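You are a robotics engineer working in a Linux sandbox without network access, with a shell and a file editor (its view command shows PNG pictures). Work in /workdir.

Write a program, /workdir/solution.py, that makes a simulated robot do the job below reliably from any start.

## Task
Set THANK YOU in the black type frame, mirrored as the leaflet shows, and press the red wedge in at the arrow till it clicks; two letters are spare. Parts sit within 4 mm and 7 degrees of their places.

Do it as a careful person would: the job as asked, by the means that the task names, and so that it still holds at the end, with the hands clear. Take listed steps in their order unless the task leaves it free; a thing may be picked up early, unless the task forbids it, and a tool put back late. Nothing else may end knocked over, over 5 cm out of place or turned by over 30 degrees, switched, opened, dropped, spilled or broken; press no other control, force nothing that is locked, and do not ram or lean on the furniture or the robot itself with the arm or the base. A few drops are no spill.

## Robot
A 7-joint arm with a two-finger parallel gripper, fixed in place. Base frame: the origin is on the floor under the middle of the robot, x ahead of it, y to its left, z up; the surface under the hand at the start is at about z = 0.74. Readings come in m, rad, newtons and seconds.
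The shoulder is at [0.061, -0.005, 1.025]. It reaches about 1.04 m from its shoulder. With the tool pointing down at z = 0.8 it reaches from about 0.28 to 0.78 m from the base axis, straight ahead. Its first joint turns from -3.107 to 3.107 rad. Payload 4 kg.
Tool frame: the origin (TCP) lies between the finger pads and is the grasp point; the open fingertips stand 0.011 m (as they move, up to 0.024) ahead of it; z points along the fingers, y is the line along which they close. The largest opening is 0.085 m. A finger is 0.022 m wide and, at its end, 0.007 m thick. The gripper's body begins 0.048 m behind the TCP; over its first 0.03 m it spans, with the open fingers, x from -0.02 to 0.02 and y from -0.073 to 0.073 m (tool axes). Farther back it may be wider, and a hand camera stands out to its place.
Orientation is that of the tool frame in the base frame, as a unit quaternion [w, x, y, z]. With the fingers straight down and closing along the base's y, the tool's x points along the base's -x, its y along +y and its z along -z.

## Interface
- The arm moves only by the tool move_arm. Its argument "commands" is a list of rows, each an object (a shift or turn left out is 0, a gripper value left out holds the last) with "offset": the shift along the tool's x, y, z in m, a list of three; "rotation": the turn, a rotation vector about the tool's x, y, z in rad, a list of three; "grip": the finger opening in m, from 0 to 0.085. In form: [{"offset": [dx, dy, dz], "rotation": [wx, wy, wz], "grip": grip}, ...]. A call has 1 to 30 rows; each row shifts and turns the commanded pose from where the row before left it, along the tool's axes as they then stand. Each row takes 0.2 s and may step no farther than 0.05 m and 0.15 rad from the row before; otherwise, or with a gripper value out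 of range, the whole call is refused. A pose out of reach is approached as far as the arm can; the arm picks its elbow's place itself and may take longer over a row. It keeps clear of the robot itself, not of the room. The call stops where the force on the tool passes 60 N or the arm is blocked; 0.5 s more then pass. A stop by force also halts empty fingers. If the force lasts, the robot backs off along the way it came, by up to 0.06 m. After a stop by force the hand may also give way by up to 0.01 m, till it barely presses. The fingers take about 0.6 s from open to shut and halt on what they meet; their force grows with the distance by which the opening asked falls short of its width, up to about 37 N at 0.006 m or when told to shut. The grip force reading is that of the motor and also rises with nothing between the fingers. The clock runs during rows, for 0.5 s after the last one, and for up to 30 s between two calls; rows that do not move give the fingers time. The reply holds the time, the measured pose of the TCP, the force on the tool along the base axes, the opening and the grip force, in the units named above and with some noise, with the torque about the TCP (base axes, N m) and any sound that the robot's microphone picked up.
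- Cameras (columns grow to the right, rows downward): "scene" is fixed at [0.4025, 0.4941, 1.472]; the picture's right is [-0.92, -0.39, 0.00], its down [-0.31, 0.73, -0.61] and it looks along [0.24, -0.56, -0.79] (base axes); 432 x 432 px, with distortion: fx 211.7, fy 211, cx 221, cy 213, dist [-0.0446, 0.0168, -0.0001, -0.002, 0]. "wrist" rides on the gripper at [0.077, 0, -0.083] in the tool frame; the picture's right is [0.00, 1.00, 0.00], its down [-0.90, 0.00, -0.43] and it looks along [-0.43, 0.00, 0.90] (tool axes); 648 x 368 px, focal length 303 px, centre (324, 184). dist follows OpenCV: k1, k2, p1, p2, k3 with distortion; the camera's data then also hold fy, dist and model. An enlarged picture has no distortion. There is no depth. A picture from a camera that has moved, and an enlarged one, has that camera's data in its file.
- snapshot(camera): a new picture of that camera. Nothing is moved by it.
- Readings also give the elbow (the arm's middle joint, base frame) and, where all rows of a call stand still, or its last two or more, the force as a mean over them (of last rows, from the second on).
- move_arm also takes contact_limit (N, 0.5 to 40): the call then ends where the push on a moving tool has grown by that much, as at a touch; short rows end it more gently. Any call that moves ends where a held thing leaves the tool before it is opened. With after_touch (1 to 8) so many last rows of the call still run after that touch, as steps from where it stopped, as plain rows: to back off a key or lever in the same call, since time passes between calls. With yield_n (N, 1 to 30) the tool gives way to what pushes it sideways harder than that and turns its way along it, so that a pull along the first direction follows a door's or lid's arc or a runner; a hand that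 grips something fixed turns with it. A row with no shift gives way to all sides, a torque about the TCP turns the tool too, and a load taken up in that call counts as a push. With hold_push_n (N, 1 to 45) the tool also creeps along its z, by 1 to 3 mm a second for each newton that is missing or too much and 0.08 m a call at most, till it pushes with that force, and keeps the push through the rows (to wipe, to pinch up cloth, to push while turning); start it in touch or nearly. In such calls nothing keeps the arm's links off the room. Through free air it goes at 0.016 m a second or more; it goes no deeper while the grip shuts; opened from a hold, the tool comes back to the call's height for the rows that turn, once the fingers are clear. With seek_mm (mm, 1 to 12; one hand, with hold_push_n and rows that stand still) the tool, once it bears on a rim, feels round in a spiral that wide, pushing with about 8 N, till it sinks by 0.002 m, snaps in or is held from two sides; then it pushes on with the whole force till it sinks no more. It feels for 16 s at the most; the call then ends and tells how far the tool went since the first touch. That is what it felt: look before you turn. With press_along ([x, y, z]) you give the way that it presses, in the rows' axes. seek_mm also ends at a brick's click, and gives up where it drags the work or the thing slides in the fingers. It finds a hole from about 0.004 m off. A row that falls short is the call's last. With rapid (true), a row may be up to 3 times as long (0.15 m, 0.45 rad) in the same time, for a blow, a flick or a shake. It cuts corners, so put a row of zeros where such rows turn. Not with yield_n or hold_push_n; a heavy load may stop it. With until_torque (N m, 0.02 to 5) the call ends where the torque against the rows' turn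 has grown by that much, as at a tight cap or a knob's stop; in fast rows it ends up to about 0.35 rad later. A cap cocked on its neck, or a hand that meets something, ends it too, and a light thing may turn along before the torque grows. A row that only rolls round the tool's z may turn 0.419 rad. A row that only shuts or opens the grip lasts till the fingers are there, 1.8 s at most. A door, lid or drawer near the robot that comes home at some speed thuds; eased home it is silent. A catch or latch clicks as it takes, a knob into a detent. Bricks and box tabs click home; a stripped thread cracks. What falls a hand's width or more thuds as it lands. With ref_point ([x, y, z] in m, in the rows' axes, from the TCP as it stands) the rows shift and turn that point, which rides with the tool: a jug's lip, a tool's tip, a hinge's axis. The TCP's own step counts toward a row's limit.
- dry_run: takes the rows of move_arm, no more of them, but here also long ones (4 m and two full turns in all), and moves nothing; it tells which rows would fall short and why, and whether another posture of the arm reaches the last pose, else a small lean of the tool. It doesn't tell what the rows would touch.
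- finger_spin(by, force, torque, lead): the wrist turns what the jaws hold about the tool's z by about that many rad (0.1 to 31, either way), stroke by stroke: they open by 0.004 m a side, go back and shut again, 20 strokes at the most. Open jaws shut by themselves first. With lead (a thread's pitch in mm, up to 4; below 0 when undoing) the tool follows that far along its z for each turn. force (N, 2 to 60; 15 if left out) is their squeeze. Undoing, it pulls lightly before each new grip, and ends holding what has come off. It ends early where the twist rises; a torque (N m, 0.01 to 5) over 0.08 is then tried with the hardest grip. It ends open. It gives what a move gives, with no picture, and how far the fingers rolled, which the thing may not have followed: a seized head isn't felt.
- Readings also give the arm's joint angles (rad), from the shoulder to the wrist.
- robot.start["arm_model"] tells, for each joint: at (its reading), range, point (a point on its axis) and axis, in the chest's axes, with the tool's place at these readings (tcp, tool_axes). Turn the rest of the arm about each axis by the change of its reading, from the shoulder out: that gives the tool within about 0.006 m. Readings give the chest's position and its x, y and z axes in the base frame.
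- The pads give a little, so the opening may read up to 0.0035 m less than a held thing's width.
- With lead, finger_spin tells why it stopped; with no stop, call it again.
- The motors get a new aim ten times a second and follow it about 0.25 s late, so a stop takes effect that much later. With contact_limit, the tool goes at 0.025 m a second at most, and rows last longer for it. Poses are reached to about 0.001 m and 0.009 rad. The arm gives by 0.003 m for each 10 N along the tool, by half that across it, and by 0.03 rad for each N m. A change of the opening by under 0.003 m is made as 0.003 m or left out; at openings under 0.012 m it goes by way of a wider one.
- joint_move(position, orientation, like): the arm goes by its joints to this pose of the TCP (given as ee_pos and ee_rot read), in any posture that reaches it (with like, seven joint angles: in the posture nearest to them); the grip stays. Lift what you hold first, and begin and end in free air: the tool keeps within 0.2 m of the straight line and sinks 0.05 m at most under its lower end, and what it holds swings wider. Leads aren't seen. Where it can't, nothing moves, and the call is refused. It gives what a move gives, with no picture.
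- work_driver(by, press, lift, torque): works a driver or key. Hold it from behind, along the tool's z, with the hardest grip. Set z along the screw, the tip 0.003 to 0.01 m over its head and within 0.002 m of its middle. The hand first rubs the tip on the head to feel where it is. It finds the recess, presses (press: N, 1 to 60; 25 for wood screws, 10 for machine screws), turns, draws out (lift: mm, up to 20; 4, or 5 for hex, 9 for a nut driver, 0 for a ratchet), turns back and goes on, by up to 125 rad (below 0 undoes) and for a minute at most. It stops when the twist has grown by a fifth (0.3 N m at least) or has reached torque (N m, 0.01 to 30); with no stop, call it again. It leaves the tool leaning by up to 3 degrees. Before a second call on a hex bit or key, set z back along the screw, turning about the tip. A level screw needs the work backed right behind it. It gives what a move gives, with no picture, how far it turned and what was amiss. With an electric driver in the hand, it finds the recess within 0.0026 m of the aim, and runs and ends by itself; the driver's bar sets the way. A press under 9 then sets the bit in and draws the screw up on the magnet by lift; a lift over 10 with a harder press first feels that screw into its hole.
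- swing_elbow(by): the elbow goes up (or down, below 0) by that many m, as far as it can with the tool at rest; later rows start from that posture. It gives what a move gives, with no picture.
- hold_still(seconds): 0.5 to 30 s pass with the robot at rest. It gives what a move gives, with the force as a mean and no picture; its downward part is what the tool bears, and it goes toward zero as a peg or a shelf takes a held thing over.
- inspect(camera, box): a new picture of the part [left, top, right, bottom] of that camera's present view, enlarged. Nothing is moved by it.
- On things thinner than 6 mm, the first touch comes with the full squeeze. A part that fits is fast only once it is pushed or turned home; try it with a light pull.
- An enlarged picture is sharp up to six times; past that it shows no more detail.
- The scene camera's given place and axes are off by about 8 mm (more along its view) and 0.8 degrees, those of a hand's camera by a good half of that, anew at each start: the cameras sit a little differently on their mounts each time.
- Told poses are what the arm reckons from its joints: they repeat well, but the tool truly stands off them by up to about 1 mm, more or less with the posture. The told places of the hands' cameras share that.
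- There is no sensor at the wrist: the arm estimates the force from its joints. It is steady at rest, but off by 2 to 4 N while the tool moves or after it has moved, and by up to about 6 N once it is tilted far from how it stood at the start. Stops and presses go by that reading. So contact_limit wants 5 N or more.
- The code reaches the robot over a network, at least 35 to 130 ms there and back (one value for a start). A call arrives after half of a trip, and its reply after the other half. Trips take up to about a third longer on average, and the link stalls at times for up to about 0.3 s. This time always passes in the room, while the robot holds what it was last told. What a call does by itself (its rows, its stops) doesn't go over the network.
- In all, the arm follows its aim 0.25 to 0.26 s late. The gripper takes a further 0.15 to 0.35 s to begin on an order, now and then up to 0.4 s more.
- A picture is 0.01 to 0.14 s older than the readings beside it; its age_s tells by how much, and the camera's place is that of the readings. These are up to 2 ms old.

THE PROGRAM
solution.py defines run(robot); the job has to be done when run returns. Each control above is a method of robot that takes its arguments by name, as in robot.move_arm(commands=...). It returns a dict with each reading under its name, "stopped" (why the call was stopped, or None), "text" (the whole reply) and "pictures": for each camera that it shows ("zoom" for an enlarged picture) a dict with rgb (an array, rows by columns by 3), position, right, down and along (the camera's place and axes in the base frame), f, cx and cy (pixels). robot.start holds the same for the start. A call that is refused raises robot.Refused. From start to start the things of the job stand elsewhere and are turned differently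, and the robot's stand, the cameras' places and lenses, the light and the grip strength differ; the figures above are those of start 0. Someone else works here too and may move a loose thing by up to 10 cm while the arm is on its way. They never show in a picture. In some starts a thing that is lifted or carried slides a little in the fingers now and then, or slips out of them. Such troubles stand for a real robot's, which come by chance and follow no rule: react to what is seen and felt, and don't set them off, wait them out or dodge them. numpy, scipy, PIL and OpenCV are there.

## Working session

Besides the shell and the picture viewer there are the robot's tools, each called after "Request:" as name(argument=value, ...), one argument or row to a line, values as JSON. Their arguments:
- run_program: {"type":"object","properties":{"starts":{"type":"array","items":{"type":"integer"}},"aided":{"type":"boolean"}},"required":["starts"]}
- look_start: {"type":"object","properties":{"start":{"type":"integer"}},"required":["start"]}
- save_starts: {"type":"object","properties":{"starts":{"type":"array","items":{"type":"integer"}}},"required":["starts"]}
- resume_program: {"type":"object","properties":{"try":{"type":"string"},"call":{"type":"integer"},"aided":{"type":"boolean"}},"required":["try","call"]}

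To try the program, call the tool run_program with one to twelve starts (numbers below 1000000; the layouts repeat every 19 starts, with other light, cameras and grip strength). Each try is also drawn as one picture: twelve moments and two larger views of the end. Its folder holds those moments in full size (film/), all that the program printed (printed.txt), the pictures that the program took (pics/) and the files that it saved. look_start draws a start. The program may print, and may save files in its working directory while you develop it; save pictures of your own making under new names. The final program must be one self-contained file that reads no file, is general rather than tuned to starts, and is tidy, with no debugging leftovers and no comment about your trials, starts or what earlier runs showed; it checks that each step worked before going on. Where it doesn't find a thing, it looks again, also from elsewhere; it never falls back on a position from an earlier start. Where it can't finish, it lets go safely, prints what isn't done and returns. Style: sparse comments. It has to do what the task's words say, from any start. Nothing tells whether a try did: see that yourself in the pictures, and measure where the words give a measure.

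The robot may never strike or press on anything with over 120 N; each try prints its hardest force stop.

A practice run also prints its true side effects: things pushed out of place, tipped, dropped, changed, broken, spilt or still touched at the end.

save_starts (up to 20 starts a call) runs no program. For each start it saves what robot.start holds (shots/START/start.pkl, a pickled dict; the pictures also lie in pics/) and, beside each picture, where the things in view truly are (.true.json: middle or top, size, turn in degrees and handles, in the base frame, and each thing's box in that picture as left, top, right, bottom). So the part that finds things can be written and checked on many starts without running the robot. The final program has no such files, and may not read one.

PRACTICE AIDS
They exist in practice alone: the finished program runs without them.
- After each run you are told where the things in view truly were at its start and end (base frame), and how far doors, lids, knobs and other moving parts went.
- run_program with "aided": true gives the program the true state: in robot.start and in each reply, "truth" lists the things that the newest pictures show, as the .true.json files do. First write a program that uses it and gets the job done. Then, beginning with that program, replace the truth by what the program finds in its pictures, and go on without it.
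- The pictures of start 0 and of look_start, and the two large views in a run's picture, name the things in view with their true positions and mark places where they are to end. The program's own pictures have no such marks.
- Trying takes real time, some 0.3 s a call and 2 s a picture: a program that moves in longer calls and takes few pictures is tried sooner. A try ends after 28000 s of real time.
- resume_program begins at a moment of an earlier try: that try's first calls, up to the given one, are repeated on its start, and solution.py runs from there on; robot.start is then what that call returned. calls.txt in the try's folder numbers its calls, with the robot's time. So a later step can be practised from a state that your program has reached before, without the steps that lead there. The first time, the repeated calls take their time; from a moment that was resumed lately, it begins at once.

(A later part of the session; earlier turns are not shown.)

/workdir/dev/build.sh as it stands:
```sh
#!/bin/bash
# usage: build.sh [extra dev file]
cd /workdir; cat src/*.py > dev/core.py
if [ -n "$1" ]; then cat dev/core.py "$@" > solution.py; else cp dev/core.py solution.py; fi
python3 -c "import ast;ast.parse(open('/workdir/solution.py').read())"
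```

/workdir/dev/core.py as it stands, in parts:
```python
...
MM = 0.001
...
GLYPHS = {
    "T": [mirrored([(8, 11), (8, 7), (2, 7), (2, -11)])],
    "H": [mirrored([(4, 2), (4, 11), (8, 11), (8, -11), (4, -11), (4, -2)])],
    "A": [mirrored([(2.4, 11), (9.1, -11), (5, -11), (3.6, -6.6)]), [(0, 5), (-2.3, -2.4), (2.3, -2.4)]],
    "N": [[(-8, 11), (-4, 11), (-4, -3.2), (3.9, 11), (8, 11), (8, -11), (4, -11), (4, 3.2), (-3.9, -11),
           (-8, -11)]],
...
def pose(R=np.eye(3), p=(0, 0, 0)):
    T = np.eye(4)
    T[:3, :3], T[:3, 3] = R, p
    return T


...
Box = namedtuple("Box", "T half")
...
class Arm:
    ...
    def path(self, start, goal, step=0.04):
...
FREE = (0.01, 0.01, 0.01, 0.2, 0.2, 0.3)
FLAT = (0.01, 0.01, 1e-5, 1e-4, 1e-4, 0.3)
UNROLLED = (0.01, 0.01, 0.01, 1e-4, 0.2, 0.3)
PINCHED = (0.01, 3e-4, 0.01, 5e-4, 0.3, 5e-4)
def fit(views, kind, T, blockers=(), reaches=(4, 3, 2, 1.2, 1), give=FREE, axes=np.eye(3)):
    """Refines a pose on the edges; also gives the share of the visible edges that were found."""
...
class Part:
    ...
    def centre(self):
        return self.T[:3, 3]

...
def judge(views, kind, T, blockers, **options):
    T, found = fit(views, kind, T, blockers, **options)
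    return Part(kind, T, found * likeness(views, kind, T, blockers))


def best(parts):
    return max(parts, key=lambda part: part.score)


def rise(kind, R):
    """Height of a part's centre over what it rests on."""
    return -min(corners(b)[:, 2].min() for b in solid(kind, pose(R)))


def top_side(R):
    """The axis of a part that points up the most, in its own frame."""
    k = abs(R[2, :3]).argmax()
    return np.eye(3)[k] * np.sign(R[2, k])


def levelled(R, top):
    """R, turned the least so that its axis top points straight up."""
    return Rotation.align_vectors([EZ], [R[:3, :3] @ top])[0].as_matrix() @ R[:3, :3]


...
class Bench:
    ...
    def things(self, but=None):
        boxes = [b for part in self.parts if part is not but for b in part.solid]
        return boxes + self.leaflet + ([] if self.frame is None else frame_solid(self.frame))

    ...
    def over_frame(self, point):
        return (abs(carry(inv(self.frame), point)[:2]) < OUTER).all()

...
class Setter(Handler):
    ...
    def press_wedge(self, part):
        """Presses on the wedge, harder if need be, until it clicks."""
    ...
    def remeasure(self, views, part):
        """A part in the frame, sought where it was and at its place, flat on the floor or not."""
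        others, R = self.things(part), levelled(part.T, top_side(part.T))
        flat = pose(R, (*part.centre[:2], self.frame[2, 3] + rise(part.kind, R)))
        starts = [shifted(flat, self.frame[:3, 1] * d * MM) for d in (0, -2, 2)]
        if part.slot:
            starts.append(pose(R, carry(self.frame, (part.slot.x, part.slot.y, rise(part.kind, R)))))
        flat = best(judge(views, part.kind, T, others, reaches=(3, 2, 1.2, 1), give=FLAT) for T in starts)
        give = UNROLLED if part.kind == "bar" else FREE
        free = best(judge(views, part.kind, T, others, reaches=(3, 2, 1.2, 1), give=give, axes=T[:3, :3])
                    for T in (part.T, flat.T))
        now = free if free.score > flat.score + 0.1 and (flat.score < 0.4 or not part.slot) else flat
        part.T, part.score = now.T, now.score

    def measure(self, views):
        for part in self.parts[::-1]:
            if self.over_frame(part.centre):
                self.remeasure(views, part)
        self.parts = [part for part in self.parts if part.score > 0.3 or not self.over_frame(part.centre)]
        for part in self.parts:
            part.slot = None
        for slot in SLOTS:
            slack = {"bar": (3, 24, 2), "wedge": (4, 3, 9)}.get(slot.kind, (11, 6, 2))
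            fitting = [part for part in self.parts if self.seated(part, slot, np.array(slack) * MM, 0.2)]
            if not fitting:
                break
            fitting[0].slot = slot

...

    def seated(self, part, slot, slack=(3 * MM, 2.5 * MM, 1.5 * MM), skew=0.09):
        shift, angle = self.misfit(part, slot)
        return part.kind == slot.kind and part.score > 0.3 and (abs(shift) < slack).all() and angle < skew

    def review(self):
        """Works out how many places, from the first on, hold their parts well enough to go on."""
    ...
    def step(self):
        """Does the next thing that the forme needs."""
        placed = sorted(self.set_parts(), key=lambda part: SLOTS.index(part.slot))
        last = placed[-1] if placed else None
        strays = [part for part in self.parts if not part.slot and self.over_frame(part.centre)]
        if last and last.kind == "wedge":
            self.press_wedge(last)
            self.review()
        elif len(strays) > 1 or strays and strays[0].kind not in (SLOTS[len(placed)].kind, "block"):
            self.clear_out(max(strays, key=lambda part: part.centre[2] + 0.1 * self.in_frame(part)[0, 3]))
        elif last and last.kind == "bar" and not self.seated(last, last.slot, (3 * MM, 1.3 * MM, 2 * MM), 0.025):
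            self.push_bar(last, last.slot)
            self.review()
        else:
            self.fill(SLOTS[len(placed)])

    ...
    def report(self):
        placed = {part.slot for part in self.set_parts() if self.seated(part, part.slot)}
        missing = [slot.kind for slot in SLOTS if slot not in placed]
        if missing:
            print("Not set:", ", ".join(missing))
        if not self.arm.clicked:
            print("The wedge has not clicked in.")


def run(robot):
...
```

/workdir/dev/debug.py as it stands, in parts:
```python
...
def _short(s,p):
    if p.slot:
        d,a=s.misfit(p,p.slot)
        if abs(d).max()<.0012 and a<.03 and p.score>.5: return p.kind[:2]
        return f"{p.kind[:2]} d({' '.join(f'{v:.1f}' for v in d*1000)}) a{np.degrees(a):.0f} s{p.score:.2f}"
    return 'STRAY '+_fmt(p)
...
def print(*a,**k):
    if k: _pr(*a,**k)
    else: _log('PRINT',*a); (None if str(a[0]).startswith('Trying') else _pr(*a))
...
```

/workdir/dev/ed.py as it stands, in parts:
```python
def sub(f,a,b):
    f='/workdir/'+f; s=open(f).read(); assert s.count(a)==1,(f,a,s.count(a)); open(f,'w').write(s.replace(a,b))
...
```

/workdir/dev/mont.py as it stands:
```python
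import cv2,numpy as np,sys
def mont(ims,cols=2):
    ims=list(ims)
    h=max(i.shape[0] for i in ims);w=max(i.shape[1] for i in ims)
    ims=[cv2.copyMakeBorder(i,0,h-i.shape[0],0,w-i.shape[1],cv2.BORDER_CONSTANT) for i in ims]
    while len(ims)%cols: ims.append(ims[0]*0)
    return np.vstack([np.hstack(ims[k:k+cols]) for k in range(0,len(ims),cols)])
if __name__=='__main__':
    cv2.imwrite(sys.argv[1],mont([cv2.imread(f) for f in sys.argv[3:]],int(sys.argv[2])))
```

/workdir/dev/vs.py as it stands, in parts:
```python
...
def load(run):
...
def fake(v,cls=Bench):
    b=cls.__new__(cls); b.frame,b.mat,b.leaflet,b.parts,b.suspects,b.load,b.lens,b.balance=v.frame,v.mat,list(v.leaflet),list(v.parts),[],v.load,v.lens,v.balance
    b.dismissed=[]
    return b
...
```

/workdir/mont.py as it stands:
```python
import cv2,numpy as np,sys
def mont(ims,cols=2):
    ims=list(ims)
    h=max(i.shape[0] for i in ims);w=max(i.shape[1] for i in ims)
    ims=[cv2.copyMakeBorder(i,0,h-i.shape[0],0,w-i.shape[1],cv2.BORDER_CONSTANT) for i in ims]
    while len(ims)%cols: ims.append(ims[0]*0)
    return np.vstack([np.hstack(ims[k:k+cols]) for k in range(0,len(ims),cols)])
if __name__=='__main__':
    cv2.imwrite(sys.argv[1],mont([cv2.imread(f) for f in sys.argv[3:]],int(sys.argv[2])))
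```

```bash
cd /workdir; cat src/e_bench.py
```

```text
# ---------------------------------------------------------------- the bench: what lies where

class Bench:
    def __init__(self, robot):
        self.robot, self.arm = robot, Arm(robot)
        self.lens, self.balance, self.biases = LENS, np.ones(3), []
        self.frame = None
        self.mat = pose(turn(-np.pi / 2 * EZ), (0.6, 0, TABLE_Z + 2 * MAT[2]))
        self.leaflet = []
        self.parts, self.suspects, self.dismissed = [], [], []
        self.load = None        # the held part's kind and its pose in the tool frame

    @property
    def level(self):
        return self.mat[2, 3]

    def loose(self, kind):
        return [part for part in self.parts if part.kind == kind and part.slot is None]

    def things(self, but=None):
        boxes = [b for part in self.parts if part is not but for b in part.solid]
        return boxes + self.leaflet + ([] if self.frame is None else frame_solid(self.frame))

    def furniture(self):
        x, y, z = MAT
        return [box(self.mat, (-x, x), (-y, y), (-2 * z, 0)), box(self.mat, (-1, 1), (-1, 1), (-0.2, -2 * z))]

    def over_frame(self, point):
        return (abs(carry(inv(self.frame), point)[:2]) < OUTER).all()

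    def ground(self, point):
        if self.frame is not None and (abs(carry(inv(self.frame), point)[:2]) < INNER).all():
            return self.frame[2, 3]
        return self.level - (0 if (abs(carry(inv(self.mat), point)[:2]) < MAT[:2]).all() else 2 * MAT[2])

    def moving_solid(self, T):
        boxes = hand_solid(T, self.arm.gap)
        return boxes + (solid(self.load[0], T @ self.load[1]) if self.load else [])

    def above(self, T, boxes, direction=EZ):
        """T, moved until the boxes that ride with it clear everything that lies on the mat."""
        low = min(corners(b)[:, 2].min() for b in boxes)
        return shifted(T, direction / direction[2] * max(0, self.level + 0.04 - low))

    def travel(self, goal, grip=None):
        arm = self.arm
        start = arm.aim
        obstacles = self.things() + [box(self.mat, (-1, 1), (-1, 1), (-0.2, 0.029))]
        bearing = (heading(start[:3, 3]) + heading(goal[:3, 3])) / 2
        routes = [[goal]]
        for z in max(start[2, 3], goal[2, 3]) + np.array([0.02, 0.08]):
            routes.append([shifted(T, (z - T[2, 3]) * EZ) for T in (start, goal)] + [goal])
        for radius, upright in itertools.product((0.6, 0.52), (False, True)):
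            hub = radius * np.array([np.cos(bearing), np.sin(bearing), 0]) + (self.level + 0.17) * EZ
            yaws = [hand_angles(T)[0] - heading(T[:3, 3]) + bearing for T in (start, goal)]
            axes = [hand(yaw, *(hand_angles(T)[1:] * (not upright))) for yaw, T in zip(yaws, (start, goal))]
            routes.append([pose(R, hub) for R in axes] + [goal])

        def fault(route):
            poses = [T for a, b in zip([start] + route, route) for T in arm.path(a, b)]
            room = min(clearance(self.moving_solid(T), obstacles) for T in poses)
            return max(0, 5 * MM - room) / MM + max(0, max(map(arm.strain, poses)) - 1.1)

        faults = []
        for route in routes:
            faults.append(fault(route))
            if faults[-1] == 0:
                break
        if min(faults) > 5:
            raise Trouble("no free way")
        arm.go(*routes[int(np.argmin(faults))], grip=grip, pause=1)
        arm.raise_elbow()
        if apart(arm.at, goal)[0] > 0.006 or apart(arm.at, goal)[1] > 0.04:
            arm.repose(goal)

    # ------------------------------------------------------------ looking

    def snap(self, target=None, zoom=1):
        if zoom == 1:
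            picture = self.robot.snapshot(camera="wrist")["pictures"]["wrist"]
        else:
            known = self.robot.start["pictures"]["wrist"]
            size = np.array(known["rgb"].shape[1::-1])
            x, y, z = carry(inv(self.arm.at @ self.lens), target)
            half = size / 2 / zoom
            middle = np.clip(np.array([x, y]) / z * known["f"] + (known["cx"], known["cy"]), half, size - half)
            picture = self.robot.inspect(camera="wrist", box=[*(middle - half).tolist(), *(middle + half).tolist()])
            picture = picture["pictures"]["zoom"]
        axes = Rotation.from_matrix(np.array([picture[k] for k in ("right", "down", "along")]).T)
        told = pose(axes.as_matrix(), picture["position"]) @ inv(LENS)
        self.biases.append(np.r_[(self.arm.at - told)[:3, 3], rotvec(self.arm.at @ inv(told))])
        return picture, told, self.arm.gap

    def develop(self, picture, told, gap):
        """A view placed in the same coordinates as the arm's own readings."""
        return View(picture, nudged(told, np.mean(self.biases[:12], axis=0)), self.lens, gap, self.balance)

    def view(self, target=None, zoom=1):
        return self.develop(*self.snap(target, zoom))

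    def aimed(self, target, distance, R):
        return pose(R, target - R @ (self.lens[:3, 3] + self.lens[:3, 2] * distance))

    def face(self, target, distance, direction=-EZ):
        """Takes the camera to where it sees the target as nearly along direction as the arm can."""
        arm, options = self.arm, []
        for yaw, tilt, d in itertools.product(np.arange(-8, 9) * 0.3, np.arange(-3, 8) * 0.15,
                                              (distance, distance + 0.05)):
            T = self.aimed(target, d, hand(heading(target) + yaw, tilt))
            off = np.arccos(np.clip((T @ self.lens)[:3, 2] @ unit(direction), -1, 1))
            turning = abs(hand_angles(T) - hand_angles(arm.aim)).sum()
            options.append((off + 0.05 * turning + 4 * (d - distance), T))
        obstacles = self.things() + [box(self.mat, (-1, 1), (-1, 1), (-0.2, 0.029))]
        for _, T in sorted(options, key=lambda option: option[0]):
            if (arm.strain(T) < 0.75 and clearance(hand_solid(T, 0.085), obstacles) > 0.012
                    and not hidden((T @ self.lens)[:3, 3], target[None], self.leaflet)[0]):
                return self.travel(T, grip=None if self.load else 0.085)
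        raise Trouble("no place to look from")

    def find_frame(self):
        places = [(0.58, y) for y in (0, -0.22, 0.22)] + [(0.5, y) for y in (0.35, 0, -0.35)]
        for x, y in places if self.frame is None else [self.frame[:2, 3]] + places:
            target = np.array([x, y, self.level])
            self.face(target, 0.32)
            view = self.view()
            view.balance = self.balance = white_balance(view.rgb)
            guess = spot_frame(view, plane(pose(p=target + (PLATE + WALL) * EZ), (0.24, 0.36), 2 * MM))
            if guess is not None:
                return guess, view
        raise Trouble("the frame is not to be seen")

    def feel_height(self, point):
        """Touches the surface at a point with the shut fingertips."""
        arm = self.arm
        T = pose(hand(hand_angles(arm.aim)[0]), point + tip_length(0) * EZ)
        self.travel(shifted(T, 0.04 * EZ), grip=0)
        if arm.move(shifted(T, -0.02 * EZ), step=0.005, contact_limit=7):
            raise Trouble("the fingertips meet nothing")
        arm.go(shifted(arm.aim, -2.5 * MM * EZ), pause=1)
        z = arm.at[2, 3] - tip_length(0) + 0.5 * MM       # the fingers give this much
        arm.go(shifted(T, 0.04 * EZ))
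        return z

    def calibrate(self):
        guess, _ = self.find_frame()
        guess[2, 3] = self.feel_height(guess[:3, 3])
        bearing, shots = heading(guess[:3, 3]), []
        for yaw, tilt, distance, aside in ((-1.57, 0, 0.2, 0), (-1.57, 0.7, 0.21, 0), (0, 0.1, 0.25, 0.11),
                                           (0, 0.1, 0.25, -0.11), (1.57, 0.7, 0.21, 0), (1.57, 0, 0.2, 0)):
            self.travel(self.aimed(guess[:3, 3] + aside * EY, distance, hand(bearing + yaw, tilt)), grip=0.085)
            shots.append(self.snap())
        lens, frame, miss = calibrate([self.develop(*shot) for shot in shots], guess)
        if miss > 0.25 * MM:
            raise Trouble("the views of the frame disagree")
        self.lens, self.frame = lens, frame
        self.mat = pose(self.mat[:3, :3], frame[:3, 3] - PLATE * EZ)
        self.leaflet = [leaflet_solid(self.mat @ pose(p=(0, MAT[1] + 0.01, -2 * MAT[2])), 0.3)]

    def map_bench(self, views):
        """Measures the mat and the foot of the leaflet behind it."""
        grid = plane(self.mat, (0.6, 0.35))
        green = np.any([(v.tones(grid)[0] < -0.35) & v.covers(grid) for v in views], axis=0)
        pixels = max(blobs(green, grid, 7, 1000), key=lambda blob: blob[0].sum())[0]
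        middle, (w, h), angle = cv2.minAreaRect(grid[pixels][:, :2].astype(np.float32))
        yaw = np.radians(angle) + (np.pi / 2 if h > w else 0)
        self.mat = pose(turn((yaw % np.pi - np.pi) * EZ), (*middle, self.level))
        best_mark = 0.3
        for y, yaw in itertools.product(np.arange(5, 50, 1.5) * MM, np.arange(-4, 5) * 0.008):
            foot = self.mat @ pose(turn(yaw * EZ), (0, MAT[1] + y, -2 * MAT[2]))
            strips = [carry(foot, [[(x, *across) for x in np.arange(-150, 151) * 2 * MM]]) for across in
                      ((-2.5 * MM, 0), 3 * MM * np.array([np.sin(LEAN), np.cos(LEAN)]))]
            before, margin = (paper_share(views, strip[0]) for strip in strips)
            marks = np.convolve(margin - before, np.ones(int(LEAFLET / MM)), "same") * MM / LEAFLET
            if marks.max() > best_mark:
                best_mark = marks.max()
                self.leaflet = [leaflet_solid(foot @ pose(p=(marks.argmax() - 150) * 2 * MM * EX), LEAFLET + 0.008)]

    def survey(self, attempt):
        direction = [-EZ, EX / 2 - EZ, EY / 2 - EZ, -EY / 2 - EZ][attempt % 4]
        views, shift = [], 0.05 * (attempt % 2)
        for x, y in ((-0.3, 0.08), (0, 0.08), (0.3, 0.08), (0.3, -0.15), (0, -0.15), (-0.3, -0.15)):
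            self.face(carry(self.mat, (x * (1 + 4 * shift), y - shift, 0)), 0.3, direction)
            views.append(self.view())
        if attempt == 0:
            self.map_bench(views)
        self.suspects, self.dismissed = [], []
        for view in views:
            self.observe(view)

    def rested(self, views, part, blockers):
        """The same part, set flat on what is under it if the pictures agree with that."""
        R = levelled(part.T, top_side(part.T))
        z = self.ground(part.centre) + rise(part.kind, R)
        if abs(z - part.centre[2]) > (0.012 if len(views) == 1 else 0.002):
            return part
        flat = judge(views, part.kind, pose(R, views[-1].lift(part.centre, z)), blockers, reaches=(2, 1.2, 1),
                     give=FLAT)
        tilt = apart(pose(R), pose(part.T[:3, :3]))[1]
        agrees = flat.score > 0.8 * part.score if len(views) == 1 else tilt < 0.04
        return flat if agrees else part

    def observe(self, view):
        """Brings the list of loose parts up to date with one picture."""
        for part in [part for part in self.parts if part.slot is None]:
            others = self.things(part)
            if view.sees(corners(part.solid[0]), others)[CORNERS @ part.T[2, :3] > 0].all():
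                again = judge([view], part.kind, part.T, others)
                if again.score < 0.3:
                    self.parts.remove(part)
        self.suspects = [s for s in self.suspects if not view.sees(s[1][None], self.things())[0]]
        grid = plane(self.mat, (0.53, 0.32))
        red, blue, bright = view.tones(grid)

        def unexplained():
            known = [Box(T, half + 2.5 * MM) for part in self.parts for T, half in part.solid]
            return view.covers(grid, known + self.leaflet + self.arrow())

        for pixels, middle, yaw, length in list(blobs((red > 0.13) & unexplained(), grid, 3, 50)):
            ground, blockers, shade = self.ground(view.lift(middle, self.level + 0.015)), self.things(), np.median(red[pixels])
            if shade > 0.55 and pixels.sum() > 450:
                part = read_shape([view], "wedge", middle, [yaw], ground, blockers)
            elif length > 0.11:
                part = read_shape([view], "bar", middle, [yaw], ground, blockers)
            elif length < 0.045:
                part = read_glyph(view, middle, ground, blockers)
            else:
                continue
            whole = view.sees(corners(part.solid[0])).mean() > 0.7
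            taken = any(np.linalg.norm(other.centre - part.centre) < 0.012 for other in self.parts)
            if part.score > GOOD and whole and not taken:
                self.parts.append(self.rested([view], part, blockers))
        free = unexplained() & view.covers(grid, [Box(T, half + 3 * MM) for T, half in frame_solid(self.frame)[1:]])
        border = (abs(carry(inv(self.mat), grid)[..., :2]) - MAT[:2]).max(-1)
        table = free & (border > 0.008)
        warmth, odd = red - 1.55 * blue, np.zeros_like(table)
        for _ in range(2):
            contrast = (warmth - local_mean(warmth, table & ~odd) + 0.3 * (local_mean(bright, table & ~odd) - bright))
            odd = table & (contrast > 0.09)
        odd |= free & (border < -0.003) & (red > -0.3) & ((blue < -0.15) | (red > 0.13))
        for pixels, middle, _, length in blobs(odd, grid, 11, 200):
            point = view.lift(middle, self.ground(middle) + 0.012)
            listed = [s[1] for s in self.suspects] + self.dismissed
            if length < 0.16 and all(np.linalg.norm(point - other) > 0.03 for other in listed):
                on_table = table[pixels].mean() > 0.5
                self.suspects.append((np.median(contrast[pixels]) if on_table else 1, point))
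        self.suspects.sort(key=lambda suspect: suspect[0])

    def arrow(self):
        return [box(self.frame, (-0.013, 0.013), (-0.071, -0.051), (WALL - MM, WALL))]

    def nearest(self, point, within):
        near = [part for part in self.parts if part.slot is None and np.linalg.norm(part.centre - point) < within]
        return min(near, key=lambda part: np.linalg.norm(part.centre - point), default=None)

    def has_room(self, part):
        return clearance(part.solid[:1], self.things(part) + self.furniture()) > -5 * MM

    def look_round(self, point):
        self.face(point, 0.3)
        self.observe(self.view())

    def examine(self, point, expected=None):
        """A close look at what lies at a point. Gives the part there, if any, and the views of it."""
        zoom = 2.2 if expected and expected.kind in GLYPHS else 1.5
        self.face(point, 0.21)
        views = [self.view(point, zoom)]
        self.parts = [part for part in self.parts if part is not expected]
        self.observe(views[0])
        seen = self.nearest(point, 0.025)
        if seen and seen.kind in GLYPHS and seen.score > 0.6:
            return seen, views
        tries = [part for part in (seen, expected) if part]
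        self.parts += [expected] if expected else []
        along = unit(tries[0].T[:3, 0] * (1, 1, 0) + 1e-3 * EX) if tries else EX
        for side in (1, -1):
            self.face(point, 0.2, side * along + np.cross(EZ, along) / 4 - 1.3 * EZ)
            views.append(self.view(point, zoom))
        self.parts = [part for part in self.parts if part not in tries]
        blockers, ground = self.things(), self.ground(point)
        tries = [polish(views, judge(views, p.kind, p.T, blockers), blockers, 25) for p in tries]
        if not any(p.score > 0.55 and self.has_room(p) for p in tries):
            guesses = [read_glyph(views[0], point, ground, blockers)]
            guesses += [read_shape(views, kind, point, np.arange(8) * np.pi / 8, ground, blockers)
                        for kind in ("block", "bar", "wedge")]
            tries += [polish(views, judge(views, p.kind, p.T, blockers), blockers, 25) for p in guesses]
        part = max(tries, key=lambda p: p.score * self.has_room(p))
        if part.kind not in GLYPHS:
            part = right_way_up(views, part, blockers)
        if part.kind == "block" and part.score > GOOD and self.has_room(part):
            part = self.inked_side(views, part, blockers)
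        if part.score < GOOD or not self.has_room(part):
            self.dismissed.append(point)
            return None, views
        part = self.rested(views, part, blockers)
        self.parts.append(part)
        return part, views

    def inked_side(self, views, part, blockers):
        """Turns a blank block's pose so that its z points to the side with the letter."""
        choices = []
        for T in (part.T, part.T @ pose(turn(np.pi * EX))):
            face = T @ pose(p=(BLOCK[2] + RELIEF / 2) * EZ)
            seen_from = list(views)
            if abs(T[2, 2]) < 0.6:
                self.face(face[:3, 3], 0.2, -T[:3, 2] - 0.8 * EZ)
                seen_from.append(self.view(face[:3, 3], 2.2))
            square, view = max(((unit(v.eye - face[:3, 3]) @ T[:3, 2], v) for v in seen_from), key=lambda s: s[0])
            choices.append((ink(view, plane(face, (0.008, 0.011))).mean() if square > 0.25 else 0.15, T))
        part = Part("block", max(choices, key=lambda choice: choice[0])[1], part.score)
        if part.T[2, 2] > 0.6:
            read = read_glyph(views[0], part.centre + 0.012 * EZ, part.centre[2] - BLOCK[2], blockers)
            return polish(views, judge(views, read.kind, read.T, blockers), blockers, 25)
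        return part

    def find(self, kind):
        """A loose part of this kind, or a block whose letter does not show, seen from close by."""
        surveys = 0
        for _ in range(40):
            known = self.loose(kind) or (self.loose("block") if kind in GLYPHS else [])
            if known:
                expected = min(known[::-1], key=lambda part: (not self.over_frame(part.centre),
                                                             self.arm.strain(pose(hand(0), part.centre))))
                part, views = self.examine(expected.centre, expected)
                if part is not None and (part.kind == kind or part.kind == "block" and kind in GLYPHS):
                    return part, views
                if not self.loose(kind):
                    self.look_round(expected.centre)
            elif self.suspects:
                self.examine(self.suspects.pop()[1])
            elif surveys < 4:
                surveys += 1
                self.survey(surveys)
            else:
                break
        raise GivingUp(f"{kind} is not to be found")

    def track_frame(self, views):
        """Follows the frame, which is loose on the mat; tells how far it has moved."""
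        held = solid(self.load[0], views[-1].tool @ self.load[1]) if self.load else []
        blockers = [Box(T, half + MM) for part in self.parts for T, half in part.solid] + held
        frame, found = fit(views, "frame", self.frame, blockers, give=FLAT)
        if found < 0.8:
            starts = [shifted(self.frame, (x, y, 0)) for x, y in itertools.product((-0.006, 0, 0.006), repeat=2)]
            frame, found = max((fit(views, "frame", T, blockers, give=FLAT) for T in starts), key=lambda f: f[1])
        if found < 0.5:
            guess, view = self.find_frame()
            frame, found = fit([view], "frame", guess, reaches=(6, 4, 3, 2, 1.2), give=FLAT)
        change, distance = frame @ inv(self.frame), apart(frame, self.frame)[0]
        for part in self.parts:
            if part.slot is not None:
                part.T = change @ part.T
        self.frame = frame
        return distance
```

```bash
cd /workdir; ls runs; grep -n "review\|calibrate\|feel_height\|press_wedge\|PRINT\|snap" runs/013_start6/log.txt | cut -c1-330 | tail -40; cat runs/013_start6/printed.txt | tail -50
```

```text
002_start0
003_start0
004_start1
005_start1
006_start1
007_start17
007_start2
008_start0
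008_start10
008_start13
008_start14
008_start16
009_start1
010_start1
010_start3
011_start1
011_start4
012_start0
012_start13
012_start17
012_start2
012_start5
013_start0
013_start17
013_start6
013_start7
013_start8
2:[6] feel_height 754.22 (0.0s)
3:[19] calibrate frame [614.52 -84.03 754.22] yaw -89.91 lens [2.28 3.62 0.95] bal [0.99 1.   1.02] (0.6s)
11:[56] review K (1.1s)
17:[83] review K | N d(-0.9 -0.7 1.3) a1 s0.68 (1.8s)
26:[129] review K d(0.1 0.0 0.0) a1 s0.40 | N d(0.0 0.0 0.0) a1 s0.41 | A d(-0.5 -0.7 1.6) a1 s0.67 (2.3s)
32:[153] review K d(-0.3 -0.0 0.0) a1 s0.44 | N d(0.2 -0.1 0.0) a0 s0.44 | A d(0.7 -1.5 0.0) a3 s0.46 | H d(1.2 -1.4 1.5) a3 s0.67 (2.5s)
39:[182] review K | N | A d(-0.8 -1.3 0.0) a0 s0.56 | H | T (2.3s)
45:[211] review K d(-0.9 0.0 0.0) a0 s0.48 | N d(-0.6 0.0 0.0) a1 s0.47 | A d(-0.6 -1.4 0.0) a0 s0.47 | H d(-0.8 -0.0 0.0) a0 s0.49 | T d(-0.9 -0.2 0.0) a0 s0.49 | ba d(-0.5 -19.4 0.0) a0 s0.79 (3.1s)
49:[221] review K d(-0.4 0.1 0.0) a1 s0.42 | N d(-0.0 -0.6 1.2) a2 s0.60 | A d(-0.7 0.1 0.0) a0 s0.44 | H d(-1.0 -0.7 1.4) a2 s0.60 | T d(-1.1 -0.0 0.0) a1 s0.43 | ba (3.0s)
55:[247] review K d(0.5 0.2 0.0) a0 s0.44 | N d(0.3 -0.9 1.8) a2 s0.63 | A d(-0.8 0.2 0.0) a0 s0.46 | H d(-0.9 0.1 -0.0) a0 s0.42 | T d(-0.9 0.1 0.0) a0 s0.47 | ba | he d(1.1 -0.8 1.9) a1 s0.75 (2.6s)
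64:[288] review K | N d(-0.8 0.1 0.0) a0 s0.45 | A | H | T | ba | he | U (3.2s)
70:[312] review K | N d(-0.8 0.2 0.0) a0 s0.49 | A | H | T | ba | he | U | O (3.5s)
76:[339] review K d(0.4 -0.9 1.9) a2 s0.65 | N d(0.4 -0.8 1.6) a2 s0.61 | A d(-0.7 0.2 0.0) a0 s0.42 | H d(-0.9 0.1 -0.0) a0 s0.40 | T d(-1.0 0.1 0.0) a0 s0.45 | ba | he d(-0.4 -0.1 0.0) a0 s0.49 | U d(0.1 -0.1 0.0) a0 s0.43 | O d(0.4 -0.1 0.0) a0 s0.49 | Y d(0.5 -1.2 1.8) a1 s0.73 (4.2s)
86:[384] review K d(0.1 0.2 0.0) a0 s0.41 | N d(0.2 0.2 0.0) a0 s0.41 | A d(-0.8 0.2 0.0) a0 s0.48 | H d(-0.8 0.2 0.0) a0 s0.44 | T d(-0.8 0.2 0.0) a0 s0.48 | ba | he | U d(-0.1 -0.1 0.0) a0 s0.45 | O d(-0.6 -0.1 0.0) a0 s0.44 | Y d(0.3 -0.1 0.0) a0 s0.47 | he d(-0.2 -0.5 1.8) a1 s0.78 (4.4s)
92:[417] review K d(-0.1 0.2 0.0) a0 s0.44 | N d(-0.1 0.2 0.0) a0 s0.42 | A d(-0.6 0.2 0.0) a0 s0.47 | H d(-0.8 0.2 0.0) a0 s0.45 | T d(-0.9 0.2 0.0) a0 s0.49 | ba | he | U d(-0.4 -0.1 0.0) a0 s0.50 | O d(-0.5 0.0 0.0) a0 s0.49 | Y d(-0.2 -0.0 0.0) a0 s0.46 | he | ba d(-0.4 -12.3 -0.0) a0 s0.87 (4.6s)
96:[427] review K d(0.3 -0.7 1.7) a2 s0.64 | N d(0.1 -0.6 1.4) a2 s0.61 | A d(-0.5 0.2 0.0) a0 s0.43 | H d(-0.8 0.1 0.0) a0 s0.41 | T d(-0.8 0.1 0.0) a0 s0.45 | ba d(-0.4 1.3 0.0) a0 s0.60 | he d(-0.1 0.0 -0.0) a1 s0.46 | U d(-0.1 0.0 0.0) a0 s0.42 | O d(-0.5 -0.1 0.0) a0 s0.41 | Y d(-0.7 -0.3 1.5) a2 s0.64 | he d(-0.2 -0.1 0.0)
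104:[478] review K d(-0.1 0.2 0.0) a1 s0.43 | N d(-0.1 0.2 0.0) a0 s0.42 | A d(-0.6 0.2 0.0) a0 s0.45 | H d(-0.8 0.1 0.0) a0 s0.43 | T d(-0.9 0.1 0.0) a0 s0.47 | ba | he | U d(-0.3 -0.0 0.0) a0 s0.47 | O d(-0.5 -0.1 0.0) a0 s0.44 | Y d(-0.8 -0.5 1.5) a2 s0.67 | he d(-0.3 -0.1 0.0) a0 s0.50 | ba | we d(0.4 -0.9 2.4) a1 s0.78 (4.8
105:[481]   !! move_arm  ['heard: snap'] [0.5708, -0.0842, 0.8002] [-6.3, 2.8, 22.3]
107:[482] press_wedge None (0.0s)
108:[486] review K d(0.4 -0.8 1.9) a2 s0.62 | N d(0.3 -0.7 1.5) a2 s0.59 | A d(-0.6 0.1 0.0) a0 s0.40 | H d(-0.7 -0.7 1.6) a2 s0.56 | T d(-0.8 0.0 0.0) a1 s0.42 | ba d(-0.1 1.3 0.0) a0 s0.54 | he d(0.1 0.1 -0.0) a1 s0.41 | U d(-0.5 -0.4 1.5) a1 s0.66 | O d(0.4 -0.4 1.5) a3 s0.65 | Y d(-0.7 -0.3 1.5) a2 s0.61 | he d(-0.2 -0.2 0.0
110:[491] press_wedge None (0.0s)
111:[495] review K d(0.4 -0.8 1.8) a2 s0.62 | N d(0.3 -0.7 1.5) a2 s0.61 | A d(-0.8 0.1 0.0) a0 s0.43 | H d(-0.7 -0.8 1.6) a2 s0.58 | T d(-0.9 0.1 0.0) a0 s0.46 | ba d(-0.2 1.3 0.0) a0 s0.56 | he d(0.0 -0.0 0.0) a1 s0.43 | U d(-0.0 -0.0 0.0) a0 s0.41 | O d(0.3 -0.5 1.6) a3 s0.68 | Y d(-0.8 -0.4 1.7) a2 s0.64 | he d(-0.3 -0.1 0.0
113:[499] press_wedge None (0.0s)
114:[503] review K d(0.2 0.1 0.0) a0 s0.41 | N d(0.3 0.1 0.0) a0 s0.41 | A d(-0.8 0.2 0.0) a0 s0.47 | H d(-0.9 0.1 0.0) a0 s0.44 | T | ba d(-0.4 1.1 0.0) a0 s0.48 | he d(0.0 -0.0 0.0) a1 s0.46 | U d(-0.0 -0.0 0.0) a0 s0.42 | O d(-0.5 -0.1 0.0) a0 s0.41 | Y d(-0.7 -0.5 1.6) a2 s0.69 | he d(-0.3 -0.1 0.0) a0 s0.50 | ba | we (5.1s)
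116:[508] press_wedge None (0.0s)
117:[512] review K d(0.5 0.1 0.0) a0 s0.41 | N d(0.4 -0.9 1.8) a2 s0.61 | A d(-0.8 0.1 0.0) a0 s0.42 | H d(-0.9 0.1 0.0) a0 s0.41 | T d(-0.9 0.1 0.0) a0 s0.44 | ba d(-0.4 1.3 0.0) a0 s0.55 | he d(0.5 -0.0 -0.0) a0 s0.42 | U d(-0.3 -0.6 1.7) a1 s0.66 | O d(-0.7 -0.1 0.0) a0 s0.40 | Y d(-0.7 -0.5 1.9) a2 s0.63 | he d(-0.3 -0.1 0.0
118:[512] PRINT Stopping: no more headway
120:[514] PRINT Not set: N, U, Y
Stopping: no more headway
Not set: N, U, Y
```

```bash
cd /workdir; cat dev/vs.py; cat dev/ed.py; grep -h "feel_height\|calibrate" runs/01[23]*/log.txt | cut -c1-140
```

```text
import sys,pickle,numpy as np,cv2
sys.path.insert(0,'/workdir/dev'); sys.path.insert(0,'/workdir')
from core import *
from mont import mont
np.set_printoptions(suppress=True,linewidth=200,precision=2)
def load(run):
    out={}
    for n,rgb,f,c,tool,lens,gap,bal,frame,mat,leaf,parts,ld in pickle.load(open(f'/workdir/runs/{run}/views.pkl','rb')):
        v=View(dict(rgb=rgb,f=f,cx=c[0],cy=c[1]),tool,lens,gap,bal)
        v.n,v.frame,v.mat,v.load,v.lens,v.gap=n,frame,mat,ld,lens,gap
        v.leaflet=[Box(*b) for b in leaf]
        v.parts=[Part(k,T) for k,T,s in parts]
        out.setdefault(n,v)
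    return out
def draw(v,items,s=2,blockers=(),reach=None):
    im=cv2.resize(v.rgb.astype(np.uint8)[...,::-1],None,fx=s,fy=s,interpolation=cv2.INTER_CUBIC).copy()
    for kind,T in items:
        m=match_edges(v,kind,T,(reach or 1)*MM,blockers)
        for p in v.project(m.point): cv2.circle(im,tuple(((p+.5)*s-.5).round().astype(int)),1,(0,255,255),-1)
        if reach:
            for p,st in zip(v.project(m.point+m.normal*m.miss[:,None]),m.strength): cv2.circle(im,tuple(((p+.5)*s-.5).round().astype(int)),1,(255,0,255) if st>.5 else (255,128,0),-1)
    cv2.putText(im,str(v.n),(5,20),0,.7,(0,0,255),2)
    return im
import json,glob
def fake(v,cls=Bench):
    b=cls.__new__(cls); b.frame,b.mat,b.leaflet,b.parts,b.suspects,b.load,b.lens,b.balance=v.frame,v.mat,list(v.leaflet),list(v.parts),[],v.load,v.lens,v.balance
    b.dismissed=[]
    return b
def survey_views(V): return [v for v in V.values() if v.frame is not None][:6]
def sub(f,a,b):
    f='/workdir/'+f; s=open(f).read(); assert s.count(a)==1,(f,a,s.count(a)); open(f,'w').write(s.replace(a,b))
def between(f,a,b,new):
    f='/workdir/'+f; s=open(f).read(); i=s.index(a); j=s.index(b,i) if b else len(s); open(f,'w').write(s[:i]+new+s[j:])
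A,B,C,D,E,F,G=['src/'+n+'.py' for n in 'a_geometry b_arm c_edges d_recognise e_bench f_handling g_job'.split()]
[6] feel_height 754.62 (0.0s)
[19] calibrate frame [ 614.92 -134.81  754.62] yaw -90.02 lens [ 2.26 -0.81 -7.42] bal [0.99 1.   0.98] (0.6s)
[8] feel_height 754.42 (0.0s)
[24] calibrate frame [ 614.88 -184.84  754.42] yaw -89.99 lens [ 7.67 -1.73 -3.37] bal [1.02 1.   0.95] (0.9s)
[6] feel_height 754.72 (0.0s)
[20] calibrate frame [615.18 -34.86 754.72] yaw -90.00 lens [ 4.66  0.55 -1.16] bal [0.96 1.   1.05] (0.7s)
[6] feel_height 754.62 (0.0s)
[21] calibrate frame [ 614.94 -135.72  754.62] yaw -90.11 lens [-1.19 -3.76 -0.84] bal [0.98 1.   0.98] (0.6s)
[9] feel_height 754.32 (0.0s)
[25] calibrate frame [ 614.52 -185.13  754.32] yaw -90.00 lens [-6.3   2.93  1.89] bal [1.03 1.   0.98] (0.8s)
[6] feel_height 755.12 (0.0s)
[19] calibrate frame [ 615.   -134.87  755.12] yaw -90.04 lens [ 2.19 -0.7  -7.88] bal [0.99 1.   0.98] (0.6s)
[6] feel_height 755.22 (0.0s)
[21] calibrate frame [615.2  -34.89 755.22] yaw -90.02 lens [ 4.59  0.59 -1.77] bal [0.96 1.   1.05] (0.6s)
[6] feel_height 754.22 (0.0s)
[19] calibrate frame [614.52 -84.03 754.22] yaw -89.91 lens [2.28 3.62 0.95] bal [0.99 1.   1.02] (0.6s)
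[6] feel_height 754.82 (0.0s)
[20] calibrate frame [ 614.83 -184.37  754.82] yaw -89.97 lens [-3.59 -4.14  5.67] bal [0.99 1.   1.01] (0.6s)
[6] feel_height 754.92 (0.0s)
[20] calibrate frame [615.38 -34.3  754.92] yaw -89.93 lens [-3.11  1.75 -4.48] bal [1.   1.   0.98] (0.6s)
```

```bash
cd /workdir; cat > dev/t_z.py <<'E'
import sys,re; sys.path.insert(0,'/workdir/dev')
from vs import *
LEVEL=(0.01,0.01,0.01,1e-4,1e-4,0.3)
for run in sys.argv[1:]:
    V=load(run); print(run)
    ns=[int(re.match(r'\[(\d+)\]',l).group(1)) for l in open(f'/workdir/runs/{run}/log.txt') if '] review' in l]
    keys=sorted(V)
    for n in ns[2::3]:
        vs=[V[k] for k in keys if k<=n][-2:]
        b=fake(vs[-1],Setter)
        bl=[Box(T,h+MM) for p in b.parts for T,h in p.solid]
        fr,f=fit(vs,'frame',b.frame,bl,give=LEVEL); fr0,f0=fit(vs,'frame',b.frame,bl,give=FLAT)
        out=[]
        for p in b.parts:
            if b.over_frame(p.centre):
                R=levelled(p.T,top_side(p.T)); T=pose(R,(*p.centre[:2],b.frame[2,3]+rise(p.kind,R)))
                q=judge(vs,p.kind,T,b.things(p),reaches=(3,2,1.2,1),give=LEVEL)
                out.append(f"{p.kind[:2]} {(q.centre[2]-T[2,3])*1000:.1f}/{q.score:.2f}")
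        print(n,'frame dz',((fr-b.frame)[:3,3]*1000).round(1),round(f,2),round(f0,2),' '.join(out))
E
python3 dev/t_z.py 013_start6 013_start0 013_start7 012_start5 012_start2
```

```text
013_start6
129 frame dz [ 0.  -0.6  0.8] 0.7 0.72 K 1.8/0.61 N 1.5/0.58 A 1.6/0.65
211 frame dz [-0.  -0.3  0.4] 0.8 0.75 K 1.1/0.63 N 1.0/0.58 A 1.0/0.61 H 1.1/0.63 T 1.2/0.62 ba 0.3/0.77
288 frame dz [0.2 0.5 0.1] 0.85 0.84 K 0.9/0.59 N 0.9/0.58 A 0.6/0.58 H 0.5/0.59 T 0.4/0.63 ba 0.3/0.67 he 0.8/0.68 U 0.8/0.75
384 frame dz [ 0.2 -0.7  0.7] 0.76 0.72 K 1.7/0.62 N 1.5/0.63 A 1.3/0.64 H 1.5/0.62 T 1.7/0.61 ba 0.9/0.69 he 1.7/0.64 U 1.4/0.69 O 1.5/0.68 Y 1.5/0.66 he 1.7/0.68
478 frame dz [ 0.2 -0.9  0.6] 0.72 0.72 K 1.4/0.63 N 1.2/0.61 A 1.2/0.62 H 1.4/0.60 T 1.7/0.59 ba 0.8/0.75 he 1.3/0.63 U 1.2/0.69 O 1.3/0.69 Y 1.2/0.63 he 1.7/0.63 ba 0.9/0.62 we 2.5/0.78
503 frame dz [-0.1 -0.4  0.7] 0.69 0.66 K 1.7/0.62 N 1.5/0.61 A 1.4/0.64 H 1.6/0.63 T 1.8/0.62 ba 1.0/0.64 he 1.6/0.62 U 1.4/0.70 O 1.5/0.69 Y 1.4/0.66 he 1.9/0.61 ba 1.4/0.59 we 1.6/0.77
013_start0
124 frame dz [-0.2  0.2  0.1] 0.93 0.93 K 0.5/0.66 N 0.2/0.63 A 0.3/0.70
217 frame dz [-0.4  0.1  0.2] 0.91 0.88 K 0.7/0.63 N 0.6/0.60 A 0.4/0.61 H 0.7/0.66 T 0.7/0.68
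308 frame dz [-0.   0.2 -0.1] 0.95 0.95 K 0.3/0.69 N 0.0/0.64 A -0.1/0.67 H 0.0/0.71 T -0.0/0.72 ba -0.5/0.75 he 0.2/0.80
385 frame dz [-0.1 -0.1 -0.1] 0.88 0.88 K 0.1/0.68 N -0.0/0.62 A -0.1/0.64 H 0.2/0.69 T 0.2/0.71 ba -0.2/0.66 he 0.2/0.73 U 0.1/0.69 O -0.0/0.72 Y 0.1/0.76
492 frame dz [-0.1  0.1  0.2] 0.91 0.89 K 0.4/0.71 N 0.4/0.64 A 0.3/0.67 H 0.5/0.70 T 0.5/0.72 ba 0.1/0.91 he 0.4/0.60 U 0.5/0.63 O 0.4/0.65 Y 0.3/0.63 he 0.6/0.63 ba -3.5/0.00
013_start7
121 frame dz [ 0.1 -0.   0.2] 0.84 0.81 K 1.1/0.59 N 0.9/0.53 A 0.8/0.65
199 frame dz [ 0.1  0.6 -0.1] 0.92 0.92 K 0.7/0.67 N 0.4/0.62 A 0.3/0.66 H 0.4/0.68 T 0.4/0.68 ba -0.5/0.79
259 frame dz [0.  0.  0.3] 0.79 0.75 K 1.3/0.68 N 1.1/0.63 A 1.0/0.64 H 1.0/0.66 T 1.0/0.69 ba 0.4/0.60 he 1.0/0.74 U 1.1/0.77
376 frame dz [-0.2 -0.   0.4] 0.75 0.72 K 1.4/0.65 N 1.3/0.61 A 1.2/0.62 H 1.1/0.63 T 1.1/0.68 ba 0.9/0.40 he 1.2/0.64 U 1.2/0.65 O 1.1/0.66 Y 0.8/0.59 he 1.1/0.74
470 frame dz [-0.2 -0.3  0.1] 0.79 0.78 K 0.8/0.65 N 0.8/0.60 A 0.6/0.61 H 0.7/0.64 T 0.7/0.67 ba 0.3/0.57 he 1.1/0.65 U 0.7/0.66 O 0.7/0.71 Y 0.7/0.66 he 0.8/0.76 ba 5.7/0.73 we 2.7/0.60
012_start5
94 frame dz [-0.2  0.1  0.4] 0.78 0.72 K 1.0/0.72
209 frame dz [-0.1  0.3  0.3] 0.82 0.78 K 0.8/0.70 N 0.2/0.60 A 1.3/0.04 H 1.0/0.78
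336 frame dz [ 0.1 -0.1  0.3] 0.8 0.76 K 0.9/0.69 N 1.0/0.58 A 0.9/0.56 H 0.8/0.57 T 0.6/0.59 ba -1.8/0.78
385 frame dz [ 0.1 -0.   0. ] 0.78 0.78 K 0.5/0.68 N 0.4/0.60 A 0.3/0.56 H 0.3/0.57 T 0.3/0.56 he 0.5/0.73 ba 1.6/0.60
450 frame dz [-0.1  0.7  0.5] 0.75 0.71 K 1.3/0.66 N 1.3/0.60 A 1.1/0.60 H 1.1/0.61 T 1.5/0.61 he 1.3/0.75 ba 0.8/0.58 U 1.3/0.73
545 frame dz [0.5 0.  0.3] 0.59 0.55 K 0.9/0.57 N 0.7/0.55 A 0.7/0.45 H 0.7/0.51 T 0.8/0.46 he 0.7/0.60 ba 0.3/0.84 U 0.9/0.55 O 0.9/0.48 Y 0.7/0.52 he 0.6/0.52
634 frame dz [ 0.5 -0.6  0.3] 0.73 0.68 K 0.9/0.57 N 0.6/0.54 A 0.8/0.48 H 0.6/0.50 T 0.8/0.50 he 0.9/0.62 ba 0.3/0.60 U 0.9/0.60 O 1.0/0.56 Y 0.7/0.50 he 1.7/0.51 ba 0.3/0.45 we 1.8/0.59
012_start2
126 frame dz [ 0.3 -0.3  0.3] 0.79 0.77 K 0.7/0.60 N 0.3/0.52 A 0.6/0.60
215 frame dz [ 0.3 -0.4 -0. ] 0.83 0.83 K 0.3/0.62 N -0.1/0.54 A 0.0/0.55 H 0.1/0.59 T 0.5/0.64 ba -0.9/0.80
276 frame dz [-0.2  0.5  0. ] 0.83 0.83 K 1.0/0.63 N 0.6/0.58 A 0.6/0.59 H 0.5/0.59 T 0.9/0.65 ba 1.6/0.56 he 1.0/0.73 U 0.7/0.72
392 frame dz [ 0.5  0.3 -0. ] 0.64 0.64 K 0.5/0.56 N 0.1/0.53 A 0.1/0.49 H 0.2/0.50 T 0.6/0.56 ba 0.1/0.81 he 0.4/0.55 U 0.3/0.56 O 0.3/0.51 Y 0.1/0.50 he 0.6/0.56
463 frame dz [ 0.1 -0.1  0.2] 0.71 0.7 K 0.6/0.61 N 0.3/0.54 A 0.4/0.53 H 0.6/0.54 T 1.2/0.58 ba 0.3/0.87 he 0.6/0.54 U 0.5/0.54 O 0.7/0.51 Y 0.6/0.44 he 1.3/0.49 ba -4.0/0.00
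```

```bash
cd /workdir; python3 - <<'E'
import sys; sys.path.insert(0,'/workdir/dev')
from ed import *
sub(C,'''FLAT = (0.01, 0.01, 1e-5, 1e-4, 1e-4, 0.3)
''','''LEVEL = (0.01, 0.01, 0.001, 1e-4, 1e-4, 0.3)
FLAT = (0.01, 0.01, 1e-5, 1e-4, 1e-4, 0.3)
''')
sub(G,'''        flat = best(judge(views, part.kind, T, others, reaches=(3, 2, 1.2, 1), give=FLAT) for T in starts)
''','''        give = LEVEL if part.kind in GLYPHS else FLAT
        flat = best(judge(views, part.kind, T, others, reaches=(3, 2, 1.2, 1), give=give) for T in starts)
''')
sub(G,'''{"bar": (3, 24, 2), "wedge": (4, 3, 9)}.get(slot.kind, (11, 6, 2))''','''{"bar": (3, 24, 3), "wedge": (4, 3, 9)}.get(slot.kind, (11, 6, 3))''')
sub(G,'''slack=(3 * MM, 2.5 * MM, 1.5 * MM), skew=0.09''','''slack=3.2 * MM, skew=0.1''')
sub(G,'''(3 * MM, 1.3 * MM, 2 * MM), 0.025)''','''(3 * MM, 1.3 * MM, 3 * MM), 0.025)''')
sub(G,'''            self.press_wedge(last)
            self.review()
''','''            if not self.arm.clicked:
                self.press_wedge(last)
            self.review()
''')
E
sed -i 's/abs(d).max()<.0012 and a<.03/abs(d[:2]).max()<.0012 and abs(d[2])<.002 and a<.03/' dev/debug.py; dev/build.sh dev/debug.py
```

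```text
(no output)
```

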